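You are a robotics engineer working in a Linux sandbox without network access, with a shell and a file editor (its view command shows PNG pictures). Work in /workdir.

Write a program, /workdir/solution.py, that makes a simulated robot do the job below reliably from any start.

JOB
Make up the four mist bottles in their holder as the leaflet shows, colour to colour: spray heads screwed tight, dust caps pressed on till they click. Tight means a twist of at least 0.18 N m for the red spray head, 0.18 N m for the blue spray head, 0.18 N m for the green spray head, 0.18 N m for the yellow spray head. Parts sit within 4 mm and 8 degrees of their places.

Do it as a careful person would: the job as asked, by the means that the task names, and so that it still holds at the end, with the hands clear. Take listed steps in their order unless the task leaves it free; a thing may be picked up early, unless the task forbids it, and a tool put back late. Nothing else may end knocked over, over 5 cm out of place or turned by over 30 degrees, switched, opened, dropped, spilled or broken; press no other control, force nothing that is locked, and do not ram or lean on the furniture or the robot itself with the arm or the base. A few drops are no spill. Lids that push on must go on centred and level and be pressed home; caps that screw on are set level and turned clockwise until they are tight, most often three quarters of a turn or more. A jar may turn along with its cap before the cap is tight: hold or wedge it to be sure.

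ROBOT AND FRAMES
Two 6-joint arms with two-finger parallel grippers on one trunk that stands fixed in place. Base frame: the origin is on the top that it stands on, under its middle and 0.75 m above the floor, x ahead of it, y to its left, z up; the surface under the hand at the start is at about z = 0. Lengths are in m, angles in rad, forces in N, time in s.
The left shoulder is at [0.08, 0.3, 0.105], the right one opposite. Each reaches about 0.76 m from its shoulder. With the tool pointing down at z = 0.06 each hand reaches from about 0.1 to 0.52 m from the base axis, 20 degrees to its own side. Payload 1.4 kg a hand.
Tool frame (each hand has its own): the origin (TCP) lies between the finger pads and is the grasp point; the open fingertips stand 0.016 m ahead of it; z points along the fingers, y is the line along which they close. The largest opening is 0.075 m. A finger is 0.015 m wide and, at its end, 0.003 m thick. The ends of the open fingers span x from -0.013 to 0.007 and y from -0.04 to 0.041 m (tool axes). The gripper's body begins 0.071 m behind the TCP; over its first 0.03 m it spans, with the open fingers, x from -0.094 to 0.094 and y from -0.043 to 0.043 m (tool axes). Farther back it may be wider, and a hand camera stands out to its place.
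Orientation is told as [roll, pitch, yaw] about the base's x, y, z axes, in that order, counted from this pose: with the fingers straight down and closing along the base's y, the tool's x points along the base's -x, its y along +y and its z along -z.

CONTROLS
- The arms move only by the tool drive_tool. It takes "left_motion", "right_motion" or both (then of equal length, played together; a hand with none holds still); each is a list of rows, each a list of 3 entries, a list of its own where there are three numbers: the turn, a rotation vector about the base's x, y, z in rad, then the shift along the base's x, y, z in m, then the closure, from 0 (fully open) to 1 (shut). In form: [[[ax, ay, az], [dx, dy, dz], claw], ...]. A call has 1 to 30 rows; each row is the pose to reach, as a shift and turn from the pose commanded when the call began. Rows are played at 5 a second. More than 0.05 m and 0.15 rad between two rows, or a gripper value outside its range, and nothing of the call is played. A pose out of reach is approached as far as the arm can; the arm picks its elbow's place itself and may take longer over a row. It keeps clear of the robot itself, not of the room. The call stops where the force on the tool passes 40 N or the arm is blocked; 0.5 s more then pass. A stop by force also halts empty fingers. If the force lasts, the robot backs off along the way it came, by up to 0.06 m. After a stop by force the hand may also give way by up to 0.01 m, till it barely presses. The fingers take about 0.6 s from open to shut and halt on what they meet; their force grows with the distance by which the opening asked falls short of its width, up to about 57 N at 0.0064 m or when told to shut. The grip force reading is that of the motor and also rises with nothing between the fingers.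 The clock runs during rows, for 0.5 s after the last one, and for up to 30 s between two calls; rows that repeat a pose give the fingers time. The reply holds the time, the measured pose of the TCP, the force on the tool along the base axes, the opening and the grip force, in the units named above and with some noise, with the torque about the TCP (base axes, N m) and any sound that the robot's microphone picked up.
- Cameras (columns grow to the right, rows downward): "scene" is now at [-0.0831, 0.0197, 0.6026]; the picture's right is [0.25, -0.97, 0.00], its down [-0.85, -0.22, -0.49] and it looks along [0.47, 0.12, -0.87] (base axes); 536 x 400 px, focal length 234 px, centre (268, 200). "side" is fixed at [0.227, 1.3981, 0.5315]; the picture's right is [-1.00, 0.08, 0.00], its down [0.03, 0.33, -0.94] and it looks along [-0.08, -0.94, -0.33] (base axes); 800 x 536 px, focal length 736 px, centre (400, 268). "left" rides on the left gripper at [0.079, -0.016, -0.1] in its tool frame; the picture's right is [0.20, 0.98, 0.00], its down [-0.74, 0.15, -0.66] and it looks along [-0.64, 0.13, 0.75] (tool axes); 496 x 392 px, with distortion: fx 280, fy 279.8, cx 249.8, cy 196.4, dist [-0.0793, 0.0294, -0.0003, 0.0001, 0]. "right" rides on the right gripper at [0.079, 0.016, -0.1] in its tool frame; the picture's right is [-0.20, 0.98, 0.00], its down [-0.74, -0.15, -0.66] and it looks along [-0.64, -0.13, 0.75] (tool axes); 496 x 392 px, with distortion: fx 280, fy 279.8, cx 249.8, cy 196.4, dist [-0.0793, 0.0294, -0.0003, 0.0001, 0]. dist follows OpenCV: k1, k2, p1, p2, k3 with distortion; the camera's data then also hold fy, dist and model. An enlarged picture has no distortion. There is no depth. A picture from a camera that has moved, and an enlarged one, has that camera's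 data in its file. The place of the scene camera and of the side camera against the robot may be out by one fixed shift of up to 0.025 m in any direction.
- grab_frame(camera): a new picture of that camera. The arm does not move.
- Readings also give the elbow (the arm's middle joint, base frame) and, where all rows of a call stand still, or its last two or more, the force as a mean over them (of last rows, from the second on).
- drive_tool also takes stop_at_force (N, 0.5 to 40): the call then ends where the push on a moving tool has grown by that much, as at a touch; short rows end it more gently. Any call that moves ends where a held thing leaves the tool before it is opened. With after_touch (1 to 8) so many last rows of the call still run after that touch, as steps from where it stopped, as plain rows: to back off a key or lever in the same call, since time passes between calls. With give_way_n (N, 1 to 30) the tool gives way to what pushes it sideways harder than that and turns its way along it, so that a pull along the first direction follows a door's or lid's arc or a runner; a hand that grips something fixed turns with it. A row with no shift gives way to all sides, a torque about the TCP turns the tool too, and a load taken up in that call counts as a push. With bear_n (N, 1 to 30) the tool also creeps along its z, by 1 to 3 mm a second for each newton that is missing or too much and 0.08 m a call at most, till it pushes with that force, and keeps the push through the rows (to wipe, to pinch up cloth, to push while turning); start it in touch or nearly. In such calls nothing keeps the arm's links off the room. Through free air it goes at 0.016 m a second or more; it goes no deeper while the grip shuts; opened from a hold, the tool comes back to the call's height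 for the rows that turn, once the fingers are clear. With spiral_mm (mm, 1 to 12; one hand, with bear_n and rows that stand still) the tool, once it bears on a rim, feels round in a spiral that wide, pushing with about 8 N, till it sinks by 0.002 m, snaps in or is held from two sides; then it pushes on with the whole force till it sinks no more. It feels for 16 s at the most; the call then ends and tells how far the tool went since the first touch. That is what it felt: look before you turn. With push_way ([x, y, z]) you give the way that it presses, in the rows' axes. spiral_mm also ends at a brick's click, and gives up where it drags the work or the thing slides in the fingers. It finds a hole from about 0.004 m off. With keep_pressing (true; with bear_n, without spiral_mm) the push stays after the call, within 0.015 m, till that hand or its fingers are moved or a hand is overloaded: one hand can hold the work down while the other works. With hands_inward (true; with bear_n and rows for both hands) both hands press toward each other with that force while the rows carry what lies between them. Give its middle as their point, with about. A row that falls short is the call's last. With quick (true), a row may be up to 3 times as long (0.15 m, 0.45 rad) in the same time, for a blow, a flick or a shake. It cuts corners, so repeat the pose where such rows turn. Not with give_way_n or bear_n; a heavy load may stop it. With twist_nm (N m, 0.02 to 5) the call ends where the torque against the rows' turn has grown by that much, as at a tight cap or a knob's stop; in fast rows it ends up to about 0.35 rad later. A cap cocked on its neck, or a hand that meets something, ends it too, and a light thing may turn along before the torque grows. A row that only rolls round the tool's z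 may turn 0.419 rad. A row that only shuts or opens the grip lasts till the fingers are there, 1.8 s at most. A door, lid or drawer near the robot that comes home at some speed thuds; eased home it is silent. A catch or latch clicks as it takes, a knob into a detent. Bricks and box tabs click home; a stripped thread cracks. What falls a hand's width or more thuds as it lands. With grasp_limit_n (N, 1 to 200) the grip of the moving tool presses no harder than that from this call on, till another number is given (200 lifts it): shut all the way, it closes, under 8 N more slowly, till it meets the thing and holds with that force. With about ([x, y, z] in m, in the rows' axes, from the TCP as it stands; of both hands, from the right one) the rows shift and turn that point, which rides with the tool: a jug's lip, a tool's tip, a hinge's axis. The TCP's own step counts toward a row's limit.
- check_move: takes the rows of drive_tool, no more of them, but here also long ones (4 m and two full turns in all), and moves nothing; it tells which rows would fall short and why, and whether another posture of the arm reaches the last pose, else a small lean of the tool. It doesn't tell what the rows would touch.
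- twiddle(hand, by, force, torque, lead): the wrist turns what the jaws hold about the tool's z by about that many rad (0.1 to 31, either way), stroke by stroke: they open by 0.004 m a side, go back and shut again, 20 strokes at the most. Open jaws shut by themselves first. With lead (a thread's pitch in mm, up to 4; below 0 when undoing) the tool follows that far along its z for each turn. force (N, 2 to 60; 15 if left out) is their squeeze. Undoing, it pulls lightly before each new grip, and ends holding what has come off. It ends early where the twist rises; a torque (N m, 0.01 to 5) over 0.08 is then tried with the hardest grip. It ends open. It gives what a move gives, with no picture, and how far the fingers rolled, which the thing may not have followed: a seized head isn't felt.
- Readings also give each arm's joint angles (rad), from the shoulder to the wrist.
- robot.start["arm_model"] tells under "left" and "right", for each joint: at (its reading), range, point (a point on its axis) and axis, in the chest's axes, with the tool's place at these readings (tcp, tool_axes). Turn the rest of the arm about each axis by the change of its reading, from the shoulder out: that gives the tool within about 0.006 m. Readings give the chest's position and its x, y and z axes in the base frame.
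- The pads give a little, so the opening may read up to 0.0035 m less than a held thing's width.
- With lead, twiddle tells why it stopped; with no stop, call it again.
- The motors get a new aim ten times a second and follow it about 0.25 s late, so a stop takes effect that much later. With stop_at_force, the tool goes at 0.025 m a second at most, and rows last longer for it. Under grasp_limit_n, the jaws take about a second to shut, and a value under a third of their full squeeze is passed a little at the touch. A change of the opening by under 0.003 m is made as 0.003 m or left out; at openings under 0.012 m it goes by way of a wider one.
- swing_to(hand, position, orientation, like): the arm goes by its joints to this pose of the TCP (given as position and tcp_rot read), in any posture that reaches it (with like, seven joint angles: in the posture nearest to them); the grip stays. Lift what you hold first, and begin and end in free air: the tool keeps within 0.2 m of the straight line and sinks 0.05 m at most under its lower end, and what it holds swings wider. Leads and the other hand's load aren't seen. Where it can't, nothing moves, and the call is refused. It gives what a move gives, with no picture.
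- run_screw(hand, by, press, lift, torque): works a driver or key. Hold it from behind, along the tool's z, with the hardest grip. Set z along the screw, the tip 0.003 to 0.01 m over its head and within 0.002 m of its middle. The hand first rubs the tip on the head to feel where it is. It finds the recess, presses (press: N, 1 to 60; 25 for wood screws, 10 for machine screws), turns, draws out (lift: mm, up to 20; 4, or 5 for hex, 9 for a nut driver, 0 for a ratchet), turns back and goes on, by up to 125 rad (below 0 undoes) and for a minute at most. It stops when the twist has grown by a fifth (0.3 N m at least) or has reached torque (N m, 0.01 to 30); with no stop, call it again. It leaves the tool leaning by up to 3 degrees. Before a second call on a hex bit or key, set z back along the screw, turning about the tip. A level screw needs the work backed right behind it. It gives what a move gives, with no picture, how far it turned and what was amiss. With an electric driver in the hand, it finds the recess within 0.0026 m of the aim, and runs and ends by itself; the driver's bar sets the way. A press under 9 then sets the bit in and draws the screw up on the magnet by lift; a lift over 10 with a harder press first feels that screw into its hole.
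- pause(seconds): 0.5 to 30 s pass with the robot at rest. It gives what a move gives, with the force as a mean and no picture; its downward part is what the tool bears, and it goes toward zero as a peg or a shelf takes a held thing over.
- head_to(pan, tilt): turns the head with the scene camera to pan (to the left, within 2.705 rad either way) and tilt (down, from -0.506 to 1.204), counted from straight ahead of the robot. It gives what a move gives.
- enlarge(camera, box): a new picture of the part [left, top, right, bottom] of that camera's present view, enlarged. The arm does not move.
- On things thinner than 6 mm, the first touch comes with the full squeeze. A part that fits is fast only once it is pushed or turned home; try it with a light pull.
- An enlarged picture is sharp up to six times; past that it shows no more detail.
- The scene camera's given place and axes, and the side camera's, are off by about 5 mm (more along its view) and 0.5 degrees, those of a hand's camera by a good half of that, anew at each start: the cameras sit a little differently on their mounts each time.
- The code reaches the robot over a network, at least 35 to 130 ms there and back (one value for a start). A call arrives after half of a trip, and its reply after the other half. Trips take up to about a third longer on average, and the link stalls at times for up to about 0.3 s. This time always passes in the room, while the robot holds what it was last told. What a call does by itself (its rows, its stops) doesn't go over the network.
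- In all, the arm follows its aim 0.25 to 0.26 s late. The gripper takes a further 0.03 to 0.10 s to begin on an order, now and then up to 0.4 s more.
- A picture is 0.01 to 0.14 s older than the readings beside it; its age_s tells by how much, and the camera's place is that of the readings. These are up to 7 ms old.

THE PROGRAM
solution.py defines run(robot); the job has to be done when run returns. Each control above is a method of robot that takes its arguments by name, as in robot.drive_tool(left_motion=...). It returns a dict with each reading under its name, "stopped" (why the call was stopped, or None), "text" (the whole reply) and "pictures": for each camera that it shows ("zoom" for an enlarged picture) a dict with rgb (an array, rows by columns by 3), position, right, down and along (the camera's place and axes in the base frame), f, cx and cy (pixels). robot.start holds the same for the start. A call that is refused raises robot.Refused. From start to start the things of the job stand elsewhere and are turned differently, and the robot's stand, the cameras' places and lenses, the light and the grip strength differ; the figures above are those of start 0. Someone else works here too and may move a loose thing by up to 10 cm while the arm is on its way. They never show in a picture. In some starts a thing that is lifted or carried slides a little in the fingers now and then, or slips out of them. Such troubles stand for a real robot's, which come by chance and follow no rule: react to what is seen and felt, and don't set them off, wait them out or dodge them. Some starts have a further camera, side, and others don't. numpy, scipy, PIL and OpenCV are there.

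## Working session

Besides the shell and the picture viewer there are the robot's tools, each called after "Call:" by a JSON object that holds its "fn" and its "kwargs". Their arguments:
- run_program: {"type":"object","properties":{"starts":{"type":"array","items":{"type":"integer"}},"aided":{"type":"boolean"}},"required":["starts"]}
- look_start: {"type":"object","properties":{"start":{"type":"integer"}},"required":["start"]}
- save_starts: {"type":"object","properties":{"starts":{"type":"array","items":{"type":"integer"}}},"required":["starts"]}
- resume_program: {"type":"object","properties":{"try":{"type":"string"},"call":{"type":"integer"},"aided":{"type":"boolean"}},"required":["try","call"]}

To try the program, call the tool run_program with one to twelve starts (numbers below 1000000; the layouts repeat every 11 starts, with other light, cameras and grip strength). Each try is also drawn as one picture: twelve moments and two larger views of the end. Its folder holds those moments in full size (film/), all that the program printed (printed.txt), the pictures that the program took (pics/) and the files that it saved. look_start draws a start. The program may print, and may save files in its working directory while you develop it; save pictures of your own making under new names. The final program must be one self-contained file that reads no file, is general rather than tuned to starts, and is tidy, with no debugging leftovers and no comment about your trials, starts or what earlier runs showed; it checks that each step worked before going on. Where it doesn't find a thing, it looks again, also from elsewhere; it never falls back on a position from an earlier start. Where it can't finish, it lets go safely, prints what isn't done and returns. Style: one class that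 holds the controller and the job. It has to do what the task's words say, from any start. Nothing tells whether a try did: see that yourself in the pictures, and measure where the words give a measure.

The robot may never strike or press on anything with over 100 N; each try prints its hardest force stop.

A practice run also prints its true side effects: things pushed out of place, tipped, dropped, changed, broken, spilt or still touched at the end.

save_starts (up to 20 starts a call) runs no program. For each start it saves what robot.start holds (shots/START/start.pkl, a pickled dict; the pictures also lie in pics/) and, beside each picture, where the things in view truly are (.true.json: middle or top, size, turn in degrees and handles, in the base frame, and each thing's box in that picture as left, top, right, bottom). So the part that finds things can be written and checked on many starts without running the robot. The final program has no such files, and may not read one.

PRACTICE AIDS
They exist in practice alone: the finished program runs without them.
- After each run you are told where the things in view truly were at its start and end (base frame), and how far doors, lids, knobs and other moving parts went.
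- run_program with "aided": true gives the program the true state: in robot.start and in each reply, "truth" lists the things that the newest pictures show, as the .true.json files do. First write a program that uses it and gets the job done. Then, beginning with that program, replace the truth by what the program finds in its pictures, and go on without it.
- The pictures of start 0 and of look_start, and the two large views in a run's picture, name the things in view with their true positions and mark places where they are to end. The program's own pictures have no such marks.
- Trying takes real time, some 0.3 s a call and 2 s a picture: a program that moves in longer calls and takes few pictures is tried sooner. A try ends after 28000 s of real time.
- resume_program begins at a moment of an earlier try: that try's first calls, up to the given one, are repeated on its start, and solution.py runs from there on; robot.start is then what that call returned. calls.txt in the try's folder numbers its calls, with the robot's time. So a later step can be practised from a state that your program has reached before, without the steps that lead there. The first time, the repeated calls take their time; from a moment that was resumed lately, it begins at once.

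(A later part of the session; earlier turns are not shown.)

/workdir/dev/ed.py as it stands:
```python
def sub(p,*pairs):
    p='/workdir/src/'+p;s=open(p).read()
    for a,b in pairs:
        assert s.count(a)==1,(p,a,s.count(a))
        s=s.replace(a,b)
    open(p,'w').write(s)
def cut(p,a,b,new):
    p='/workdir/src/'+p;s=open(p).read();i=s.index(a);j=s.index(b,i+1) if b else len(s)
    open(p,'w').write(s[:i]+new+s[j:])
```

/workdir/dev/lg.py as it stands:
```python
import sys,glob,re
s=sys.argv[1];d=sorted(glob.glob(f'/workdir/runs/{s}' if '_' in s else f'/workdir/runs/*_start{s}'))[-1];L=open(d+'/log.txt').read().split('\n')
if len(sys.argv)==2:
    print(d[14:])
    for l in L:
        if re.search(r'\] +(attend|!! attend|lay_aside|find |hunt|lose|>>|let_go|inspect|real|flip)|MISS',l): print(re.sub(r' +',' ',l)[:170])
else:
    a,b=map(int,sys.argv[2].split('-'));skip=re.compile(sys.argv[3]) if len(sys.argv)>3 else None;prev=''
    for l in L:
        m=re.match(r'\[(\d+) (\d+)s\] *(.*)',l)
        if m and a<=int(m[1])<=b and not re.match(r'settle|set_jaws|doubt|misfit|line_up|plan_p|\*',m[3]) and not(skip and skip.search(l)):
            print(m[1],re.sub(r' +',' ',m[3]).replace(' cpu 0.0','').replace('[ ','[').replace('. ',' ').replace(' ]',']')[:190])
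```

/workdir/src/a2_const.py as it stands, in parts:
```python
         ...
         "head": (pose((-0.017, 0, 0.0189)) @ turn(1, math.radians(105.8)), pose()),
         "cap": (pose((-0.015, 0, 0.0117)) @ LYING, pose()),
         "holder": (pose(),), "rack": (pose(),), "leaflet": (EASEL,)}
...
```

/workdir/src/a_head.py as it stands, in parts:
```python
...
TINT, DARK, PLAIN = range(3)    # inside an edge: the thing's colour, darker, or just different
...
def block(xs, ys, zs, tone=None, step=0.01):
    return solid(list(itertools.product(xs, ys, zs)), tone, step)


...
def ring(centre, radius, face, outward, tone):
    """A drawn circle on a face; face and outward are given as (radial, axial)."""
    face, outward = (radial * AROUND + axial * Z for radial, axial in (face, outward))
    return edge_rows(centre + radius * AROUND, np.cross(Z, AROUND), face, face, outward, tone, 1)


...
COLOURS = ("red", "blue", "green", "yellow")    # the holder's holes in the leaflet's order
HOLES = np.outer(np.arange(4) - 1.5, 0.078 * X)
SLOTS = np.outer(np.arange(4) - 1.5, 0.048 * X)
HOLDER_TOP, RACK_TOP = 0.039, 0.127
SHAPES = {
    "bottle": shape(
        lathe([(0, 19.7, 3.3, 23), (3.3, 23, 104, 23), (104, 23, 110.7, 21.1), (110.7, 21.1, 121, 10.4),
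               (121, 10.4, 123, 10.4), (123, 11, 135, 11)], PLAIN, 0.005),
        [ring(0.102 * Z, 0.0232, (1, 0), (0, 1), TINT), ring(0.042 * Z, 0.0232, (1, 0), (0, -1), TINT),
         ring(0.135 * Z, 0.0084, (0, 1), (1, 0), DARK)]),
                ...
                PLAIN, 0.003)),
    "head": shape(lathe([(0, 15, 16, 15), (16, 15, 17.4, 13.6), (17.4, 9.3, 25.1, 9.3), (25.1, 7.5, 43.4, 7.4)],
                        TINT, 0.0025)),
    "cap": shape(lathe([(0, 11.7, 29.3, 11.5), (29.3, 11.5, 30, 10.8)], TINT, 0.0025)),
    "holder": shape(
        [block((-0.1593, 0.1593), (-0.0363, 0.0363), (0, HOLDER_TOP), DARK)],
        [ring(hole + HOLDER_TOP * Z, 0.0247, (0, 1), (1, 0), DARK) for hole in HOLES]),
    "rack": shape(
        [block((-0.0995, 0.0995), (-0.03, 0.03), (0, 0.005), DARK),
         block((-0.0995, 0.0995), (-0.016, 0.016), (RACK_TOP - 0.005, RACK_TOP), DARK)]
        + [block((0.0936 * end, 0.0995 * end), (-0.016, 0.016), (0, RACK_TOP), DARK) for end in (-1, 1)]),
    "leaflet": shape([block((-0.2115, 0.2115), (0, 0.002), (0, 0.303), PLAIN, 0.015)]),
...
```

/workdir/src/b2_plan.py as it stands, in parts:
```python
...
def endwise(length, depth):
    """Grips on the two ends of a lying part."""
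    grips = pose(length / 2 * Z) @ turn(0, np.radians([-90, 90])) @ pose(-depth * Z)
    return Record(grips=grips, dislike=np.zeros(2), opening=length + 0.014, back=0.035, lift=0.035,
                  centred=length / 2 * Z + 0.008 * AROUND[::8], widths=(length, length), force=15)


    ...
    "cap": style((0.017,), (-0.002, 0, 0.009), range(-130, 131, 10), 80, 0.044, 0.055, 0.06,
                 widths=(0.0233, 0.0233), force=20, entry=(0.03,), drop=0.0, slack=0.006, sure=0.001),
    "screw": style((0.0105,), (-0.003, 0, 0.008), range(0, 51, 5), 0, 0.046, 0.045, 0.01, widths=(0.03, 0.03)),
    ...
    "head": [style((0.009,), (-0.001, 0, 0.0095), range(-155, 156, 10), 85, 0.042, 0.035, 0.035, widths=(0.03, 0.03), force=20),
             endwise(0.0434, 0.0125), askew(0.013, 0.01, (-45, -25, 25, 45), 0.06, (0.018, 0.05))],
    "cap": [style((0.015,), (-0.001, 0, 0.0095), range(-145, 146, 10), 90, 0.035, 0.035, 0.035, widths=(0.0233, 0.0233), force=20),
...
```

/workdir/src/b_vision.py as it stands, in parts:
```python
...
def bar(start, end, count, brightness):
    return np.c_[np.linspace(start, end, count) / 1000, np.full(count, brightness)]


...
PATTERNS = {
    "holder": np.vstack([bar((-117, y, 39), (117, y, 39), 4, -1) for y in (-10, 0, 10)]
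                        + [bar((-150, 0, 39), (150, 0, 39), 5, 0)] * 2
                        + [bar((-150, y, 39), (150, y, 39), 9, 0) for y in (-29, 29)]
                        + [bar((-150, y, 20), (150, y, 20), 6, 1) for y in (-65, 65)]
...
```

```bash
cd /workdir/dev; export PYTHONPATH=$PYTHONPATH:/workdir/dev:/workdir; cat > /tmp/e.py <<'EOF'
from ed import *
sub('a_head.py',('0.078 * X','0.076 * X'),('0.039, 0.127','0.0384, 0.127'),('(-0.1593, 0.1593), (-0.0363, 0.0363)','(-0.156, 0.156), (-0.036, 0.036)'),('0.0247','0.02455'),
('[(0, 19.7, 3.3, 23), (3.3, 23,','[(0, 19.4, 3.6, 23), (3.6, 23,'),('110.7, 21.1), (110.7, 21.1,','110.8, 21.2), (110.8, 21.2,'),('ring(0.102 * Z','ring(0.1016 * Z'),('0.0084','0.00845'),
('[(0, 15, 16, 15), (16, 15, 17.4, 13.6), (17.4, 9.3, 25.1, 9.3), (25.1, 7.5, 43.4, 7.4)]','[(0, 15, 16.3, 15), (16.3, 15, 17.9, 13.4), (17.9, 9.2, 25.5, 9.2), (25.5, 8.1, 43.8, 6.9)]'),
('[(0, 11.7, 29.3, 11.5), (29.3, 11.5, 30, 10.8)]','[(0, 11.6, 29.3, 11.6), (29.3, 11.6, 30.2, 10.7)]'),
('[block((-0.0995, 0.0995), (-0.03, 0.03), (0, 0.005), DARK)','[block((-0.1, 0.1), (-0.03, 0.03), (0, 0.0053), DARK)'),
('block((-0.0995, 0.0995), (-0.016, 0.016), (RACK','block((-0.1, 0.1), (-0.0158, 0.0158), (RACK'),('(0.0936 * end, 0.0995 * end), (-0.016, 0.016)','(0.0942 * end, 0.1 * end), (-0.0155, 0.0155)'))
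sub('b_vision.py',('bar((-117, y, 39), (117, y, 39)','bar((-114, y, 39), (114, y, 39)'),('bar((-150, 0, 39), (150, 0, 39)','bar((-148, 0, 39), (148, 0, 39)'),('bar((-150, y, 39), (150, y, 39)','bar((-148, y, 39), (148, y, 39)'))
sub('b2_plan.py',('endwise(0.0434','endwise(0.0438'),('widths=(0.0233, 0.0233), force=20, entry','widths=(0.0232, 0.0232), force=20, entry'))
sub('a2_const.py',('0, 0.0117)','0, 0.0116)'))
EOF
python /tmp/e.py; python build.py; python lg.py 67 410-456 | cut -c1-170; python ov.py 5 67:417-455 66:281-317
```

```text
1953 lines
```

View /tmp/a.png

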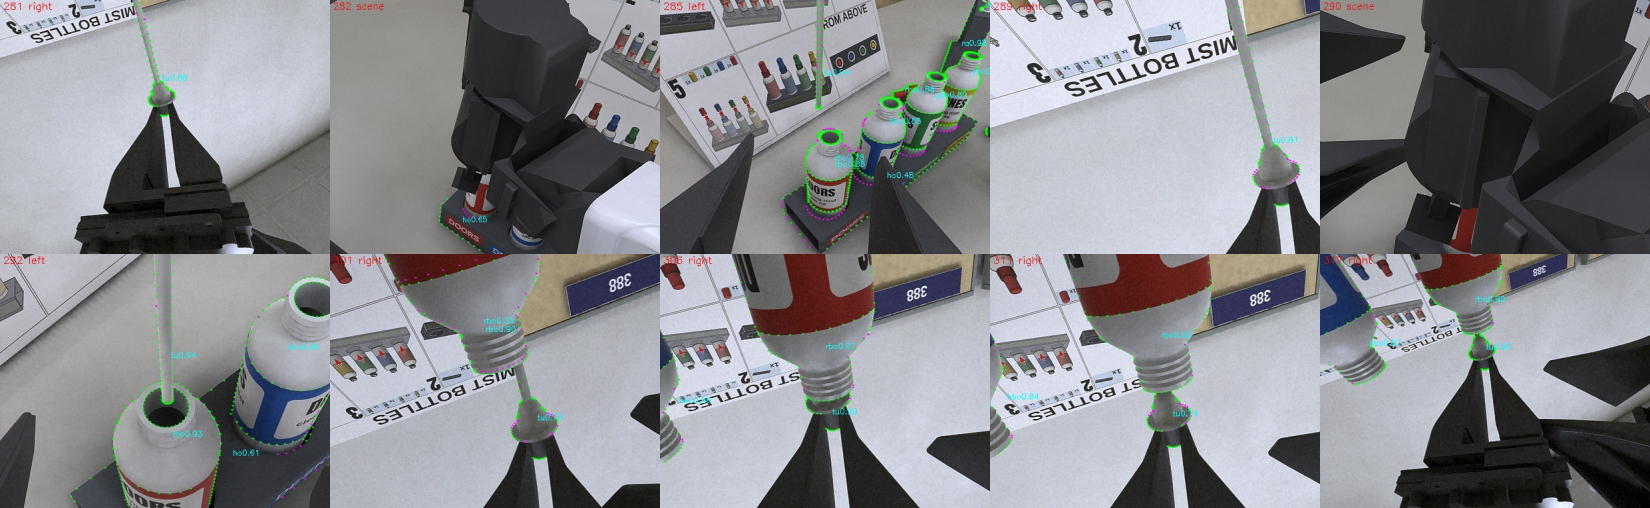

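```bash
cd /workdir; wc -l src/*; cat dev/opts.json; cat src/a_head.py src/a2_const.py
```

```text
    76 src/a2_const.py
   261 src/a_head.py
   130 src/b2_plan.py
   332 src/b_vision.py
   168 src/c_est.py
   216 src/d_see.py
   211 src/e_plan.py
    93 src/f_move.py
   122 src/g_job.py
   340 src/h_ops.py
     4 src/y_run.py
   165 src/z_log.py
  2118 total
{"do":"/workdir/dev/x1.py","resume":"/workdir/runs/027_start67/ck/t97.pkl"}
"""Makes up four mist bottles in their holder: bottles, dip tubes, spray heads, dust caps.

One Kalman filter holds the errors of both arms and of the cameras together with the pose of
every thing.  It is fed by fitting the outlines of the things to enlarged pictures.  Grips and
paths are chosen with the arms' own kinematics and a model of what stands on the table.
Poses are 4 x 4 matrices; a round part has its z along its axis, from its foot or open end up.
"""
import contextlib
import functools
import itertools
import math
from types import SimpleNamespace as Record

import cv2
import numpy as np
from scipy.sparse.csgraph import dijkstra
from scipy.spatial import ConvexHull
from scipy.spatial.transform import Rotation

X, Y, Z = np.eye(3)


# ---------------------------------------------------------------- poses

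def pose(place=(0, 0, 0), axes=np.eye(3)):
    place, axes = np.asarray(place, float), np.asarray(axes, float)
    result = np.zeros(np.broadcast_shapes(place.shape[:-1], axes.shape[:-2]) + (4, 4))
    result[..., :3, :3], result[..., :3, 3], result[..., 3, 3] = axes, place, 1
    return result


def turn(axis, angle):
    """Rotation about the x (0), y (1) or z (2) axis by one angle or many."""
    result = pose(np.zeros(np.shape(angle) + (3,)))
    i, j = (axis + 1) % 3, (axis + 2) % 3
    result[..., i, i] = result[..., j, j] = np.cos(angle)
    result[..., j, i], result[..., i, j] = np.sin(angle), -np.sin(angle)
    return result


def inverse(frame):
    back = np.swapaxes(frame[..., :3, :3], -1, -2)
    return pose(-(back @ frame[..., :3, 3:])[..., 0], back)


def carry(frame, points):
    return points @ np.swapaxes(frame[..., :3, :3], -1, -2) + frame[..., None, :3, 3]


def nudged(frame, step):
    """The frame shifted by step[:3] and turned about its own origin by step[3:]."""
    return pose(frame[:3, 3] + step[:3], Rotation.from_rotvec(step[3:]).as_matrix() @ frame[:3, :3])


def between(start, end):
    """The step that nudges start into end."""
    spin = Rotation.from_matrix(end[:3, :3] @ start[:3, :3].T).as_rotvec()
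    return np.r_[end[:3, 3] - start[:3, 3], spin]


def unit(vectors):
    return vectors / (np.linalg.norm(vectors, axis=-1, keepdims=True) + 1e-12)


def lever(arm):
    """Maps a small shift and turn at one point to that at a point `arm` away."""
    result = np.eye(6)
    result[:3, 3:] = np.cross(arm, np.eye(3))
    return result


def twice(axes):
    return np.kron(np.eye(2), axes)


def heading(vector):
    return math.atan2(vector[1], vector[0])


def angle_between(a, b):
    return math.acos(np.clip(unit(a) @ unit(b), -1, 1))


# ---------------------------------------------------------------- the arms

DOWN = turn(1, math.pi)
AXES = (2, 1, 1, 1, 0, 2)
LINKS = pose([(0, 0, 0), (0.02, 0, 0), (0, 0, 0.264), (-0.06, 0, 0.245), (0, 0, 0.074), (0, 0, 0)])
TOOL = pose((0.044, 0, 0.1663))
UPPER_ARM, FOREARM, FOREARM_BEND = 0.264, math.hypot(0.06, 0.245), math.atan2(0.06, 0.245)
LOWEST = np.array([-2.58, -1.536, 0.035, -1.536, -1.536, -2.06])
HIGHEST = np.array([2.58, 2.06, 3.054, 1.536, 1.536, 2.06])
STIFFNESS = np.array([80, 80, 80, 10, 10, 10])
MASSES = ((1, 1.5, (0, 0, 0.132)), (2, 1.0, (-0.03, 0, 0.122)), (3, 0.45, (0, 0, 0.037)),
          (3, 0.35, (0, 0, 0.074)), (5, 0.7, (0.005, 0, 0.07)))
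CAMERA_MOUNTS = {"left": nudged(pose(), np.array([0.0786, -0.0163, -0.0996, -0.5995, -0.4882, 1.3039])),
                 "right": nudged(pose(), np.array([0.0786, 0.0163, -0.0996, -0.5154, -0.6323, 1.6898]))}


def link_frames(base, joints):
    """Frames of the six links and of the tool, for one set of joint angles or many."""
    joints = np.asarray(joints, float)
    frames = [base]
    for index, axis in enumerate(AXES):
        frames.append(frames[-1] @ LINKS[index] @ turn(axis, joints[..., index]))
    return np.stack(frames[1:] + [frames[-1] @ TOOL], axis=-3)


def tool_pose(base, joints):
    return link_frames(base, joints)[..., 6, :, :]


def solve_joints(base, tool):
    """Elbow-up joint angles for tool poses; not a number where the arm is too short."""
    tool = inverse(base) @ tool
    x, y, z = np.moveaxis((tool @ inverse(TOOL))[..., :3, 3], -1, 0)
    swing = np.arctan2(y, x)
    wrist = turn(2, -swing) @ tool
    pitch = (np.arctan2(wrist[..., 0, 2], wrist[..., 2, 2]) + math.pi / 2) % math.tau - math.pi / 2
    out, up = np.hypot(x, y) - 0.02 - 0.074 * np.sin(pitch), z - 0.074 * np.cos(pitch)
    cosine = (out ** 2 + up ** 2 - UPPER_ARM ** 2 - FOREARM ** 2) / (2 * UPPER_ARM * FOREARM)
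    bend = np.arccos(np.where(abs(cosine) <= 1, cosine, np.nan))
    shoulder = np.arctan2(out, up) - np.arctan2(FOREARM * np.sin(bend), UPPER_ARM + FOREARM * cosine)
    elbow = bend + FOREARM_BEND
    return np.stack([swing, shoulder, elbow, pitch - shoulder - elbow,
                     np.arcsin(np.clip(-wrist[..., 1, 2], -1, 1)),
                     np.arctan2(wrist[..., 1, 0], wrist[..., 1, 1])], axis=-1)


def joint_room(joints):
    """Angle left to the nearest joint limit, a stretched elbow or a wrist over the arm's base."""
    shoulder, elbow, pitch = np.moveaxis(np.cumsum(joints[..., 1:4], axis=-1), -1, 0)
    out = 0.02 + UPPER_ARM * np.sin(shoulder) + FOREARM * np.sin(elbow - FOREARM_BEND)
    room = np.minimum(joints - LOWEST, HIGHEST - joints).min(axis=-1)
    room = np.minimum(room, (joints[..., 2] - FOREARM_BEND - 0.25) / 2)
    return np.nan_to_num(np.minimum(room, (out + 0.074 * np.sin(pitch) - 0.055) * 5), nan=-1)


def joint_axes(frames):
    return np.stack([frames[..., index, :3, axis] for index, axis in enumerate(AXES)], axis=-2)


def jacobian(frames, point):
    axes = joint_axes(frames)
    return np.hstack([np.cross(axes, point - frames[:6, :3, 3]), axes]).T


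def weight_torques(frames):
    axes, torques = joint_axes(frames), np.zeros(frames.shape[:-3] + (6,))
    for link, mass, centre in MASSES:
        reach = carry(frames[..., link, :, :], np.array([centre])) - frames[..., :link + 1, :3, 3]
        torques[..., :link + 1] += (np.cross(reach, -9.81 * mass * Z) * axes[..., :link + 1, :]).sum(-1)
    return torques


# ---------------------------------------------------------------- shapes

TINT, DARK, PLAIN = range(3)    # inside an edge: the thing's colour, darker, or just different
FACETS = 32
AROUND = np.c_[turn(2, np.arange(FACETS) * math.tau / FACETS)[:, :3, 0]]


def spaced(a, b, step):
    count = max(1, round(np.linalg.norm(b - a) / step))
    return a + np.outer((np.arange(count) + 0.5) / count, b - a)


def edge_rows(points, along, face, other_face, outward, tone, marked):
    columns = [np.broadcast_to(column, points.shape) for column in (points, along, face, other_face, outward)]
    return np.hstack(columns + [np.tile([tone, marked], (len(points), 1))])


def solid(corners, tone=None, step=0.01, taper=np.nan):
    """A convex piece: its planes, bounds, skin points and edges.  Only round ones have a taper."""
    corners = np.asarray(corners, float)
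    hull = ConvexHull(corners)
    edges, skin = [np.zeros((0, 17))], [corners]
    for face, (triangle, neighbours) in enumerate(zip(hull.simplices, hull.neighbors)):
        for index, other in enumerate(neighbours):
            a, b = corners[np.delete(triangle, index)]
            normals = hull.equations[[face, other], :3]
            if tone is not None and face < other and normals[0] @ normals[1] < 0.9999:
                edges.append(edge_rows(spaced(a, b, step), unit(b - a), *normals, unit(normals.sum(0)), tone, 0))
        a, b, c = corners[triangle]
        count = math.ceil(max(np.linalg.norm([b - a, c - a, c - b], axis=1)) / step * 1.5)
        mix = np.array([(i, j) for i in range(count + 1) for j in range(count + 1 - i)]) / count
        skin.append(a + mix @ [b - a, c - a])
    skin = np.vstack(skin)
    skin = skin[np.unique(np.round(skin / step), axis=0, return_index=True)[1]]
    planes = hull.equations[np.unique(hull.equations.round(5) + 0.0, axis=0, return_index=True)[1]]
    return Record(planes=np.resize(planes, (FACETS + 2, 4)), edges=np.vstack(edges), taper=taper,
                  corners=corners, skin=np.vstack([corners, skin]) if np.isnan(taper) else skin,
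                  middle=(corners.max(0) + corners.min(0)) / 2, half=np.ptp(corners, axis=0) / 2)


def block(xs, ys, zs, tone=None, step=0.01):
    return solid(list(itertools.product(xs, ys, zs)), tone, step)


def lathe(spans, tone=None, step=0.01, centre=(0, 0, 0)):
    """Solids of revolution from spans (lower z, lower radius, upper z, upper radius) in mm."""
    return [solid(np.vstack([AROUND * r0 + z0 * Z, AROUND * r1 + z1 * Z]) / 1000 + centre, tone, step,
                  (r1 - r0) / (z1 - z0)) for z0, r0, z1, r1 in spans]


def ring(centre, radius, face, outward, tone):
    """A drawn circle on a face; face and outward are given as (radial, axial)."""
    face, outward = (radial * AROUND + axial * Z for radial, axial in (face, outward))
    return edge_rows(centre + radius * AROUND, np.cross(Z, AROUND), face, face, outward, tone, 1)


def shape(solids, marks=()):
    low = np.min([each.middle - each.half for each in solids], axis=0)
    high = np.max([each.middle + each.half for each in solids], axis=0)
    return Record(solids=solids, planes=np.array([each.planes for each in solids]),
                  edges=np.vstack([each.edges for each in solids] + list(marks)),
                  middle=(low + high) / 2, radius=np.linalg.norm(high - low) / 2,
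                  corners=np.array(list(itertools.product(*zip(low, high)))))


COLOURS = ("red", "blue", "green", "yellow")    # the holder's holes in the leaflet's order
HOLES = np.outer(np.arange(4) - 1.5, 0.076 * X)
SLOTS = np.outer(np.arange(4) - 1.5, 0.048 * X)
HOLDER_TOP, RACK_TOP = 0.0384, 0.127
SHAPES = {
    "bottle": shape(
        lathe([(0, 19.4, 3.6, 23), (3.6, 23, 104, 23), (104, 23, 110.8, 21.2), (110.8, 21.2, 121, 10.4),
               (121, 10.4, 123, 10.4), (123, 11, 135, 11)], PLAIN, 0.005),
        [ring(0.1016 * Z, 0.0232, (1, 0), (0, 1), TINT), ring(0.042 * Z, 0.0232, (1, 0), (0, -1), TINT),
         ring(0.135 * Z, 0.00845, (0, 1), (1, 0), DARK)]),
    "tube": shape(
        lathe([(0, 2, 104.7, 2)], PLAIN, 0.004)
        + lathe([(104.7, 3.6, 110.3, 6.3), (110.3, 6.3, 116, 6.8), (116, 10.5, 117.7, 10.5), (117.7, 4.9, 131.6, 4.9)],
                PLAIN, 0.003)),
    "head": shape(lathe([(0, 15, 16.3, 15), (16.3, 15, 17.9, 13.4), (17.9, 9.2, 25.5, 9.2), (25.5, 8.1, 43.8, 6.9)],
                        TINT, 0.0025)),
    "cap": shape(lathe([(0, 11.6, 29.3, 11.6), (29.3, 11.6, 30.2, 10.7)], TINT, 0.0025)),
    "holder": shape(
        [block((-0.156, 0.156), (-0.036, 0.036), (0, HOLDER_TOP), DARK)],
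        [ring(hole + HOLDER_TOP * Z, 0.02455, (0, 1), (1, 0), DARK) for hole in HOLES]),
    "rack": shape(
        [block((-0.1, 0.1), (-0.03, 0.03), (0, 0.0053), DARK),
         block((-0.1, 0.1), (-0.0158, 0.0158), (RACK_TOP - 0.005, RACK_TOP), DARK)]
        + [block((0.0942 * end, 0.1 * end), (-0.0155, 0.0155), (0, RACK_TOP), DARK) for end in (-1, 1)]),
    "leaflet": shape([block((-0.2115, 0.2115), (0, 0.002), (0, 0.303), PLAIN, 0.015)]),
}

# Sections of a finger from its tip to its root, in mm: z, x of its back edge, y of its inner and outer face.
FINGER = ((15.4, -4.8, 0, 2.8), (4.5, -14.4, 0, 4.7), (-9.8, -27.3, 0.6, 7.25), (-18.2, -35, 1.2, 10),
          (-42, -56.6, 2.7, 20.1), (-55, -94, 3, 33), (-71, -94, 3, 33))


def finger(side, gap=0.0, steps=(0.004, 0.007, 0.009, 0.012, 0.018, 0.018)):
    sections = [np.array(list(itertools.product((back, 5.9), (side * inner, side * outer), (z,)))) / 1000
                + side * gap / 2 * Y for z, back, inner, outer in FINGER]
    return [solid(np.vstack([a, b]), DARK, step) for a, b, step in zip(sections, sections[1:], steps)]


FINGERS = {side: shape(finger(side)) for side in (-1, 1)}
SHAPES["jaws"] = shape(finger(-1, 0.075, [0.003] * 4) + finger(1, 0.075, [0.003] * 4))
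SHAPES["jaws"].edges = SHAPES["jaws"].edges[SHAPES["jaws"].edges[:, 2] > -0.041]
PALM = shape([block((-0.094, 0.008), (-0.046, 0.046), (-0.09, -0.071), step=0.018)]
             + lathe([(-140, 32, -90, 32), (-200, 40, -140, 40)], step=0.02, centre=(-0.044, 0, 0)))
HAND_CAMERAS = {side: shape([block((0.074, 0.1), (-0.018 * side - 0.013, -0.018 * side + 0.013), (-0.122, -0.096)),
                             solid(list(itertools.product((-0.02,), (-0.008, 0.008), (-0.15, -0.13)))
                                   + list(itertools.product((0.078,), (-0.018 * side - 0.005, -0.018 * side + 0.005),
                                                            (-0.122, -0.11))), step=0.015)])
                for side in (-1, 1)}
LIMBS = ((0, shape(lathe([(-105, 50, 42, 50)], step=0.03))),
         (1, shape([block((-0.035, 0.035), (-0.042, 0.042), (-0.035, 0.3), step=0.03)])),
         (2, shape([block((-0.095, 0.02), (-0.04, 0.04), (-0.02, 0.06), step=0.03),
                    block((-0.095, -0.025), (-0.038, 0.038), (0.06, 0.28), step=0.03)])),
         (3, shape([block((-0.065, 0.04), (-0.04, 0.04), (-0.03, 0.11), step=0.03)])))
FIXTURES = ([(shape(lathe([(0, 46, 70, 46)])), pose()),
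             (shape([block((-0.025, 0.025), (-0.022, 0.022), (0, 0.43))]), pose(0.05 * Z) @ turn(1, -0.29))]
            + [(shape([block((-0.036, 0.036), (-0.1, 0.1), (0, 0.006))]), pose((0.06, y, 0))) for y in (-0.3, 0.3)])


OUT_OF_BOUNDS = shape([block((-1, 1.2), (-1.2, 1.2), (-0.2, -0.002), step=1),
                       block((-0.17, -0.02), (-0.07, 0.09), (0.42, 0.7), step=1)])    # the table and the head
EASEL = turn(0, math.radians(-30))
BACKDROP = shape([block((-0.2, 0.2), (0.06, 0.22), (0, 0.1), step=1),
                  block((-1.2, 1.2), (0.22, 0.3), (0, 0.45), step=1)])    # the leaflet's stand and the wall
SPOTS = np.array(list(itertools.product(np.arange(-0.06, 0.66, 0.04), np.arange(-0.84, 0.85, 0.04), [0.015])))


def arm_shapes(side, gap):
    """An arm's shapes from the fingers back, as (link, shape, frame in that link)."""
    return ([(6, FINGERS[each], pose(each * gap / 2 * Y)) for each in (-1, 1)]
            + [(6, PALM, pose()), (6, HAND_CAMERAS[side], pose())]
            + [(link, form, pose()) for link, form in LIMBS[::-1]])


NAMES = {"bottle": "mist bottle", "tube": "dip tube", "head": "spray head", "cap": "dust cap",
         "holder": "bottle holder", "rack": "tube rack", "leaflet": "leaflet", "jaws": "jaws"}
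DRIFT = np.array([0.003, 0.003, 0.003, 0.004, 0.004, 0.004])    # joint errors that change with the posture
SAG = (0, 0.003, 0.005, 0.005, 0.015, 0.005)    # rad of unread bending for each N m
WELL_READ = ((0.14, 0, 0), (0.36, 0, 0), (0.24, 0, 0.1), (0.24, -0.15, -0.05), (0.24, 0.15, -0.05))    # from a shoulder
FIT_FLOOR = np.array([0.0002] * 3 + [0.004] * 3)    # no single fit is trusted beyond this

# The ways in which each kind of thing can rest on the table, with its coloured middle over the origin.
LYING = turn(1, math.pi / 2)
RESTS = {"bottle": (pose((-0.072, 0, 0.023)) @ LYING, pose()),
         "tube": (pose((-0.1, 0, 0.002)) @ turn(1, math.radians(85.8)),),
         "head": (pose((-0.017, 0, 0.0189)) @ turn(1, math.radians(105.8)), pose()),
         "cap": (pose((-0.015, 0, 0.0116)) @ LYING, pose()),
         "holder": (pose(),), "rack": (pose(),), "leaflet": (EASEL,)}
MIDDLES = {"bottle": 0.072, "tube": 0.1, "head": 0.018, "cap": 0.015}
# These look alike either way round.
FLIPS = {"cap": pose(0.03 * Z) @ turn(0, math.pi), "holder": turn(2, math.pi), "rack": turn(2, math.pi)}
LABEL = shape(lathe([(42, 23, 102, 23)]))
GOOD_FIT = {"head": 0.62, "cap": 0.62, "holder": 0.68, "bottle": 0.55, "rack": 0.66, "tube": 0.55, "leaflet": 0.5}


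# Standard errors by which a thing may have moved unnoticed: in the jaws, on the table, on another thing.
SLIP = np.array([0.003, 0.0003, 0.003, 0.012, 0.1, 0.012])
SHOVE = np.array([0.005, 0.005, 0.0008, 0.015, 0.015, 0.12])
PLAY = np.array([0.002, 0.002, 0.003, 0.05, 0.05, 0.01])


def on_table(place, yaw):
    """Standard errors of a thing that rests on the table."""
    return np.array([place, place, 0.0004, 0.008, 0.008, yaw])


def is_upright(frame):
    return abs(frame[2, 2]) > 0.7


def laid_down(kind, frame):
    """The rest pose on the table that is nearest to a frame."""
    if kind not in MIDDLES:
        return pose(frame[:3, 3] * (1, 1, 0)) @ turn(2, heading(frame[:3, 0])) @ RESTS[kind][0]
    middle = pose((frame[:3, 3] + MIDDLES[kind] * frame[:3, 2]) * (1, 1, 0))
    if is_upright(frame) and kind != "tube":
        return middle @ (FLIPS[kind] if frame[2, 2] < 0 and kind in FLIPS else pose())
    return middle @ turn(2, heading(frame[:3, 2])) @ RESTS[kind][0]
```

```bash
cd /workdir; cat src/h_ops.py src/y_run.py
```

```text
    # ------------------------------------------------------------ handling parts

    def lose(self, thing):
        """Forgets where a thing is; one that has left the jaws is taken to lie on the table below."""
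        if thing.parent in self.arms:
            thing.parent.held = None
            self.put(thing, None, laid_down(thing.kind, self.frame(thing)), on_table(0.01, 0.2))
        thing.known = thing.done = False

    def find(self, thing):
        """Seeks a thing that was not where it should be: first where it stood, then everywhere."""
        for arm in self.arms:
            self.park(arm)
        for stand in (self.holder, self.rack):
            stand.known = True
            if stand not in self.look("scene", [stand], self.bounds(stand)):
                self.find_moved(stand)
        if thing.parent:
            thing.known = True
            thing.known = thing in self.look("scene", [thing], self.bounds(thing))
        self.hunt([thing], self.frame(thing)[:3, 3])
        if not thing.known:
            thing.tries += 2
            raise RuntimeError(f"the {thing.name} was not found")

    def find_moved(self, stand):
        """Seeks the holder or the rack anew and keeps it the same way round."""
        before, sense = self.frame(stand), stand.sense
        stand.known = False
        self.find_stands([stand])
        if not stand.known:
            self.put(stand, None, before, on_table(0.005, 0.05))
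        if stand.local[:3, 0] @ before[:3, 0] < 0:
            self.flip(stand)
        stand.sense = sense

    def watch(self, arm, wanted, points, sure=lambda: True, wide=False):
        """Looks with a hand's camera, then from elsewhere, until the wanted things are seen well enough."""
        unseen, other = list(wanted), self.other(arm)
        for camera in (arm.name, "scene", other.name):
            if camera != other.name or self.take_view(other, points.mean(0), owners=wanted):
                seen = self.look(camera, unseen, None if wide and camera == arm.name else points)
                unseen = [thing for thing in unseen if thing not in seen]
                if not unseen and sure():
                    break
        for thing in unseen:
            if thing is not arm.held:
                self.lose(thing)
        if unseen:
            raise RuntimeError(f"the {unseen[0].name} is not where it should be")

    def line_up(self, arm, aim, wanted, points, sure=lambda: True):
        """Looks and corrects until the hand is where aim() wants it."""
        for _ in range(3):
            self.settle(arm, aim())
            self.watch(arm, wanted, points, sure)
            if np.linalg.norm(between(self.frame(arm), aim())[:3]) < 0.0025:
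                break
        self.settle(arm, aim())

    def holds(self, arm, way):
        return way.widths[0] - 0.004 < arm.gap < way.widths[1] + 0.003

    def check_grip(self, arm):
        if not self.holds(arm, arm.held.way):
            raise RuntimeError(f"the {arm.held.name} has slipped")

    def goal(self, part):
        return self.frame(part.support) @ part.seat

    def misfit(self, thing, goal):
        """How far a thing is off a pose: sideways, upward, and in the lean of its axis."""
        frame = self.frame(thing)
        off = (frame - goal)[:3] @ np.r_[thing.form.middle, 1]
        return math.hypot(*off[:2]), off[2], angle_between(frame[:3, 2], goal[:3, 2])

    def is_seated(self, part):
        aside, above, lean = self.misfit(part, self.goal(part))
        loose = part.kind in ("head", "cap") and not part.done
        return (part.parent is part.support and aside < 0.004 and -0.013 < above < (0.006 if loose else 0.0035)
                and lean < (0.25 if loose else 0.1))

    def pick_up(self, part):
        if part.kind == "cap" and part.parent is None:
            self.make_out_ends(part, 2)
        arm, part.way, grip = self.plan_pick(part, self.goal(part))
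        planned, way = self.frame(part), part.way
        off = self.standoff(arm, planned @ grip, part)
        self.set_jaws(arm, way.opening)
        self.reach(arm, pose(off) @ planned @ grip)
        self.watch(arm, [part], self.bounds(part), wide=True)
        change = between(planned, self.frame(part))
        if np.linalg.norm(change[:3]) > 0.012 or np.linalg.norm(change[3:]) > 0.25:
            return
        gripped = carry(self.frame(part), way.centred.mean(0) + np.outer((-0.02, 0.02), Z))
        self.line_up(arm, lambda: pose(0.03 * unit(off)) @ self.frame(part) @ grip, [part], gripped)
        self.settle(arm, self.frame(part) @ grip)
        self.set_jaws(arm, 0, way.force)
        if not self.holds(arm, way):
            self.loosen(part, self.leeway(part))
            raise RuntimeError(f"the jaws missed the {part.name}")
        if part.parent:
            self.loosen(part.parent, 0.2 * self.leeway(part.parent))
        self.take_hold(arm, part)
        arm.retreat = pose(way.lift * Z) @ self.frame(arm)
        self.withdraw(arm)
        self.check_grip(arm)
        self.loosen(part, 0.4 * SLIP)
        self.look(arm.name, [part], self.bounds(part))

    def take_hold(self, arm, part):
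        """The flat jaws have brought the part to the middle between them."""
        self.hand_over(part, arm)
        arm.held, offsets = part, part.way.centred @ part.local[:3, :3].T
        self.loosen(part, [0.001, 0.003, 0.001, 0.05, 0.02, 0.05 if len(offsets) > 1 else 0.3])
        rows = np.array([lever(offset)[1] for offset in offsets]) @ self.selector(part.slot)
        self.observe(rows, -(part.local[:3, 3] + offsets)[:, 1], np.full(len(rows), 0.0003 if len(rows) > 1 else 0.002))

    def deliver(self, part):
        """Puts a held part in its place, or on the table where another grip can take it on."""
        arm = part.parent
        spin, merit = self.plan_place(arm, self.goal(part)) if part.way is STYLES[part.kind] else (None, 0)
        if merit < 0.1 or part.tries % 3 == 2:
            rest = self.plan_rest(arm, self.goal(part))
            if rest.merit > (merit + 0.05 if merit < 0.1 else 0.1):
                part.tries += part.tries % 3 == 2
                return self.lay_aside(arm, rest.frame)
        if merit <= 0:
            raise RuntimeError(f"the {part.name} cannot be brought to its place")
        return self.put_down(arm, part.support, part.seat @ spin)

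    def lay_aside(self, arm, rest):
        thing = arm.held
        spin, merit = self.plan_place(arm, rest)
        if merit <= 0:
            raise RuntimeError(f"the {thing.name} cannot be put down")
        self.reach(arm, pose(thing.way.lift * Z) @ rest @ spin @ inverse(thing.local))
        for height in (0.02, 0.001):
            self.loosen(thing, 0.3 * SLIP)
            self.look(arm.name, [thing])
            self.settle(arm, pose(height * Z) @ rest @ spin @ inverse(thing.local), rounds=3)
        self.release(arm, None, laid_down(thing.kind, self.frame(thing)), on_table(0.003, 0.06))

    def put_down(self, arm, support, seat):
        part, way = arm.held, arm.held.way

        def aim(height):
            return pose(height * Z) @ self.frame(support) @ seat @ inverse(part.local)

        def line_up(height):
            joint = self.goal(part) @ pose((way.entry[0] - 0.008) * Z)
            self.line_up(arm, lambda: aim(height), [part, support], carry(joint, np.outer((-0.025, 0.035), Z)),
                         lambda: self.doubt(part, support) < way.sure)

        self.reach(arm, aim(way.lift))
        self.check_grip(arm)
        self.loosen(part, 0.4 * SLIP)
        self.watch(arm, [part, support], self.bounds(part, support), wide=True)
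        for height in way.entry:
            line_up(height)
        self.slide(arm, aim(way.drop), 0.3)
        if self.misfit(part, self.goal(part))[1] < way.slack + 0.003:
            self.settle(arm, aim(way.drop), rounds=2)
        self.loosen(part, 0.3 * SLIP)
        self.look(arm.name, [part])
        aside, above, _ = self.misfit(part, self.goal(part))
        if aside > 0.006 or above > way.slack:
            raise RuntimeError(f"the {part.name} does not go onto its seat")
        self.release(arm, support, seat, 0.4 * PLAY)

    def release(self, arm, parent, local, sigmas):
        """Opens the jaws, draws back, and makes sure that the thing has stayed."""
        thing = arm.held
        self.set_jaws(arm, thing.way.opening)
        arm.held = None
        arm.retreat = pose(self.standoff(arm, self.frame(arm), thing)) @ self.frame(arm)
        self.put(thing, parent, local, sigmas)
        if parent:
            self.loosen(self.holder, 0.2 * SHOVE)
        self.withdraw(arm)
        self.watch(arm, [thing], self.bounds(thing))

    # ------------------------------------------------------------ screwing and pressing

    def stroke(self, arm, head, grip, angles, hard):
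        """Grips a head, turns it while pressing the bottle down, lets go and turns back; gives why it stopped."""
        way = STYLES["screw"]
        self.line_up(arm, lambda: pose(self.frame(head)[:3, 3]) @ turn(2, angles[0]) @ grip, [head, head.support],
                     carry(self.frame(head), np.outer((-0.03, 0.04), Z)))
        self.set_jaws(arm, 0, 200 if hard else 25)
        if not self.holds(arm, way):
            raise RuntimeError(f"the jaws missed the {head.name}")
        sinks = np.minimum((angles[0] - angles) / math.tau * PITCH, max(head.local[2, 3] - HEAD_HOME, 0))
        tools = pose(self.frame(head)[:3, 3] - np.outer(sinks, Z)) @ turn(2, angles) @ grip
        postures = self.pushing(arm, tools, 25 if hard else 10)
        stopped = (self.follow(arm, postures[:1], 0.4, touching=True)
                   or self.follow(arm, postures[1:], 0.5 if hard else 0.9, touching=True, twist_nm=TIGHT if hard else 0.15))
        if not stopped:
            self.move(arm, solve_joints(arm.base, tools[-1:]), 0.6, touching=True)
        reached = np.linalg.norm(tools[:, :3, :3] - self.frame(arm)[:3, :3], axis=(1, 2)).argmin()
        self.set_jaws(arm, way.opening)
        head.local = pose(-sinks[reached] * Z) @ head.local
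        self.loosen(head, [0.0004, 0.0004, 0.001, 0.01, 0.01, 0])
        self.loosen(head.support, [0.0008, 0.0008, 0.0002, 0.008, 0.008, 0])
        self.loosen(self.holder, np.array([0.001, 0.001, 0, 0, 0, 0.006]) * (1 + hard))
        self.move(arm, solve_joints(arm.base, tools[reached::-1]))
        return stopped

    def screw(self, head):
        """Turns a head down, and on until it has twice stopped the hand with the full twist."""
        way = STYLES["screw"]
        arm, grip, angles = self.plan_strokes(head)
        self.set_jaws(arm, way.opening)
        self.reach(arm, pose(self.frame(head)[:3, 3]) @ turn(2, angles[0]) @ grip @ pose(-way.back * Z))
        self.watch(arm, [head, head.support], self.bounds(head, head.support), wide=True)
        stops, stopped = 0, None
        for _ in range(10 + math.ceil(30 / np.ptp(angles))):
            hard = bool(stopped) or head.local[2, 3] < HEAD_HOME + 0.001
            stopped = self.stroke(arm, head, grip, angles[:10] if hard else angles, hard)
            stops += bool(hard and stopped and "twist" in stopped and head.local[2, 3] < HEAD_HOME + 0.002)
            if stops == 2:
                return self.withdraw(arm)
        raise RuntimeError(f"the {head.name} does not get tight")

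    def press(self, cap):
        """Presses a cap with the shut fingertips until it clicks."""
        way = STYLES["press"]
        arm, grip = self.plan_press(cap)

        def aim(height):
            return pose(self.frame(cap)[:3, 3] + height * Z) @ grip

        self.set_jaws(arm, 0)
        self.reach(arm, aim(way.lift))
        for force in (20, 27):
            snaps = self.snaps
            self.line_up(arm, lambda: aim(0.008), [cap], self.bounds(cap))
            self.settle(arm, aim(0.0015))
            if not self.follow(arm, self.pushing(arm, aim(-0.001)[None], force), 0.25, touching=True):
                self.move(arm, solve_joints(arm.base, aim(0.003)[None]), 0.5, touching=True)
            self.loosen(cap, [0.0005, 0.0005, 0.002, 0.03, 0.03, 0])
            self.loosen(self.holder, 0.2 * SHOVE)
            if self.snaps > snaps:
                return self.withdraw(arm)
        self.withdraw(arm)
        self.watch(arm, [cap, cap.support], self.bounds(cap, cap.support))
        if cap.local[2, 3] > CAP_HOME + 0.0007:
            raise RuntimeError(f"the {cap.name} does not click")
        return None

    # ------------------------------------------------------------ the job

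    def attend(self, part):
        """Does whatever a part needs next until it is in its place and fast."""
        for _ in range(10):
            if not part.known or not part.support.known:
                self.find(part.support if part.known else part)
            elif part.parent in self.arms:
                self.deliver(part)
            elif not self.is_seated(part):
                self.pick_up(part)
            else:
                if part.kind == "head":
                    self.screw(part)
                elif part.kind == "cap":
                    self.press(part)
                part.done = True
                return
        raise RuntimeError(f"the {part.name} does not get to its place")

    def next_part(self):
        """The part in a hand, else the least tried one of the earliest step that is left."""
        waiting = [next(((stage, part) for stage, part in enumerate(stack) if not part.done), None) for stack in self.stacks]
        waiting = [(stage, part) for stage, part in filter(None, waiting) if part.tries < PATIENCE]
        held = [arm.held for arm in self.arms if arm.held]
        return next(iter(held), None) or min(waiting, key=lambda each: (each[0], each[1].tries), default=(0, None))[1]

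    def recover(self):
        """Frees the hands after something went wrong."""
        self.note(self.robot.pause(seconds=0.5))
        for arm in self.arms:
            if arm.held and not self.holds(arm, arm.held.way):
                self.lose(arm.held)
            if not arm.held and arm.claw == 1:
                self.set_jaws(arm, min(arm.gap + 0.018, 0.075))
            self.withdraw(arm)
            if arm.held and arm.held.tries >= PATIENCE:
                self.let_go(arm)

    def let_go(self, arm):
        """Puts what a hand holds on the table."""
        for _ in range(3):
            with contextlib.suppress(RuntimeError, self.robot.Refused):
                rest = self.plan_rest(arm) if arm.held else None
                if rest and rest.merit > 0:
                    self.lay_aside(arm, rest.frame)
        if arm.held:
            with contextlib.suppress(RuntimeError, self.robot.Refused):
                lowered = pose(-self.bounds(arm.held)[:, 2].min() * Z) @ self.frame(arm)
                self.follow(arm, solve_joints(arm.base, lowered[None]), stop_at_force=8)
            self.lose(arm.held)
            self.set_jaws(arm, 0.075)

    def inspect(self):
        """With the hands clear, makes sure that what was done still holds."""
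        for arm in self.arms:
            self.park(arm)
        for bottle, _, head, cap in self.stacks:
            shown = [part for part in (bottle, head, cap) if part.done]
            if shown:
                self.look("scene", shown, self.bounds(*shown))
            for part in shown:
                part.done = self.is_seated(part)

    def work(self):
        for _ in range(2):
            while part := self.next_part():
                if part.kind == "tube" and part.parent is self.rack:
                    self.share_out_tubes()
                    part = self.next_part()
                try:
                    self.attend(part)
                except (RuntimeError, self.robot.Refused):
                    part.tries += 1
                    with contextlib.suppress(RuntimeError, self.robot.Refused):
                        self.recover()
            self.inspect()
            if not self.next_part():
                break

    def run(self):
        try:
            self.get_ready()
            self.work()
        except (RuntimeError, self.robot.Refused) as trouble:
            print("Stopped:", trouble)
        left = [f"{part.name} of the {colour} bottle" for colour, stack in zip(COLOURS, self.stacks)
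                for part in stack if not part.done]
        print("Not done: " + ", ".join(left) if left else "All four bottles are made up.")


def run(robot):
    MistBottleJob(robot).run()
```

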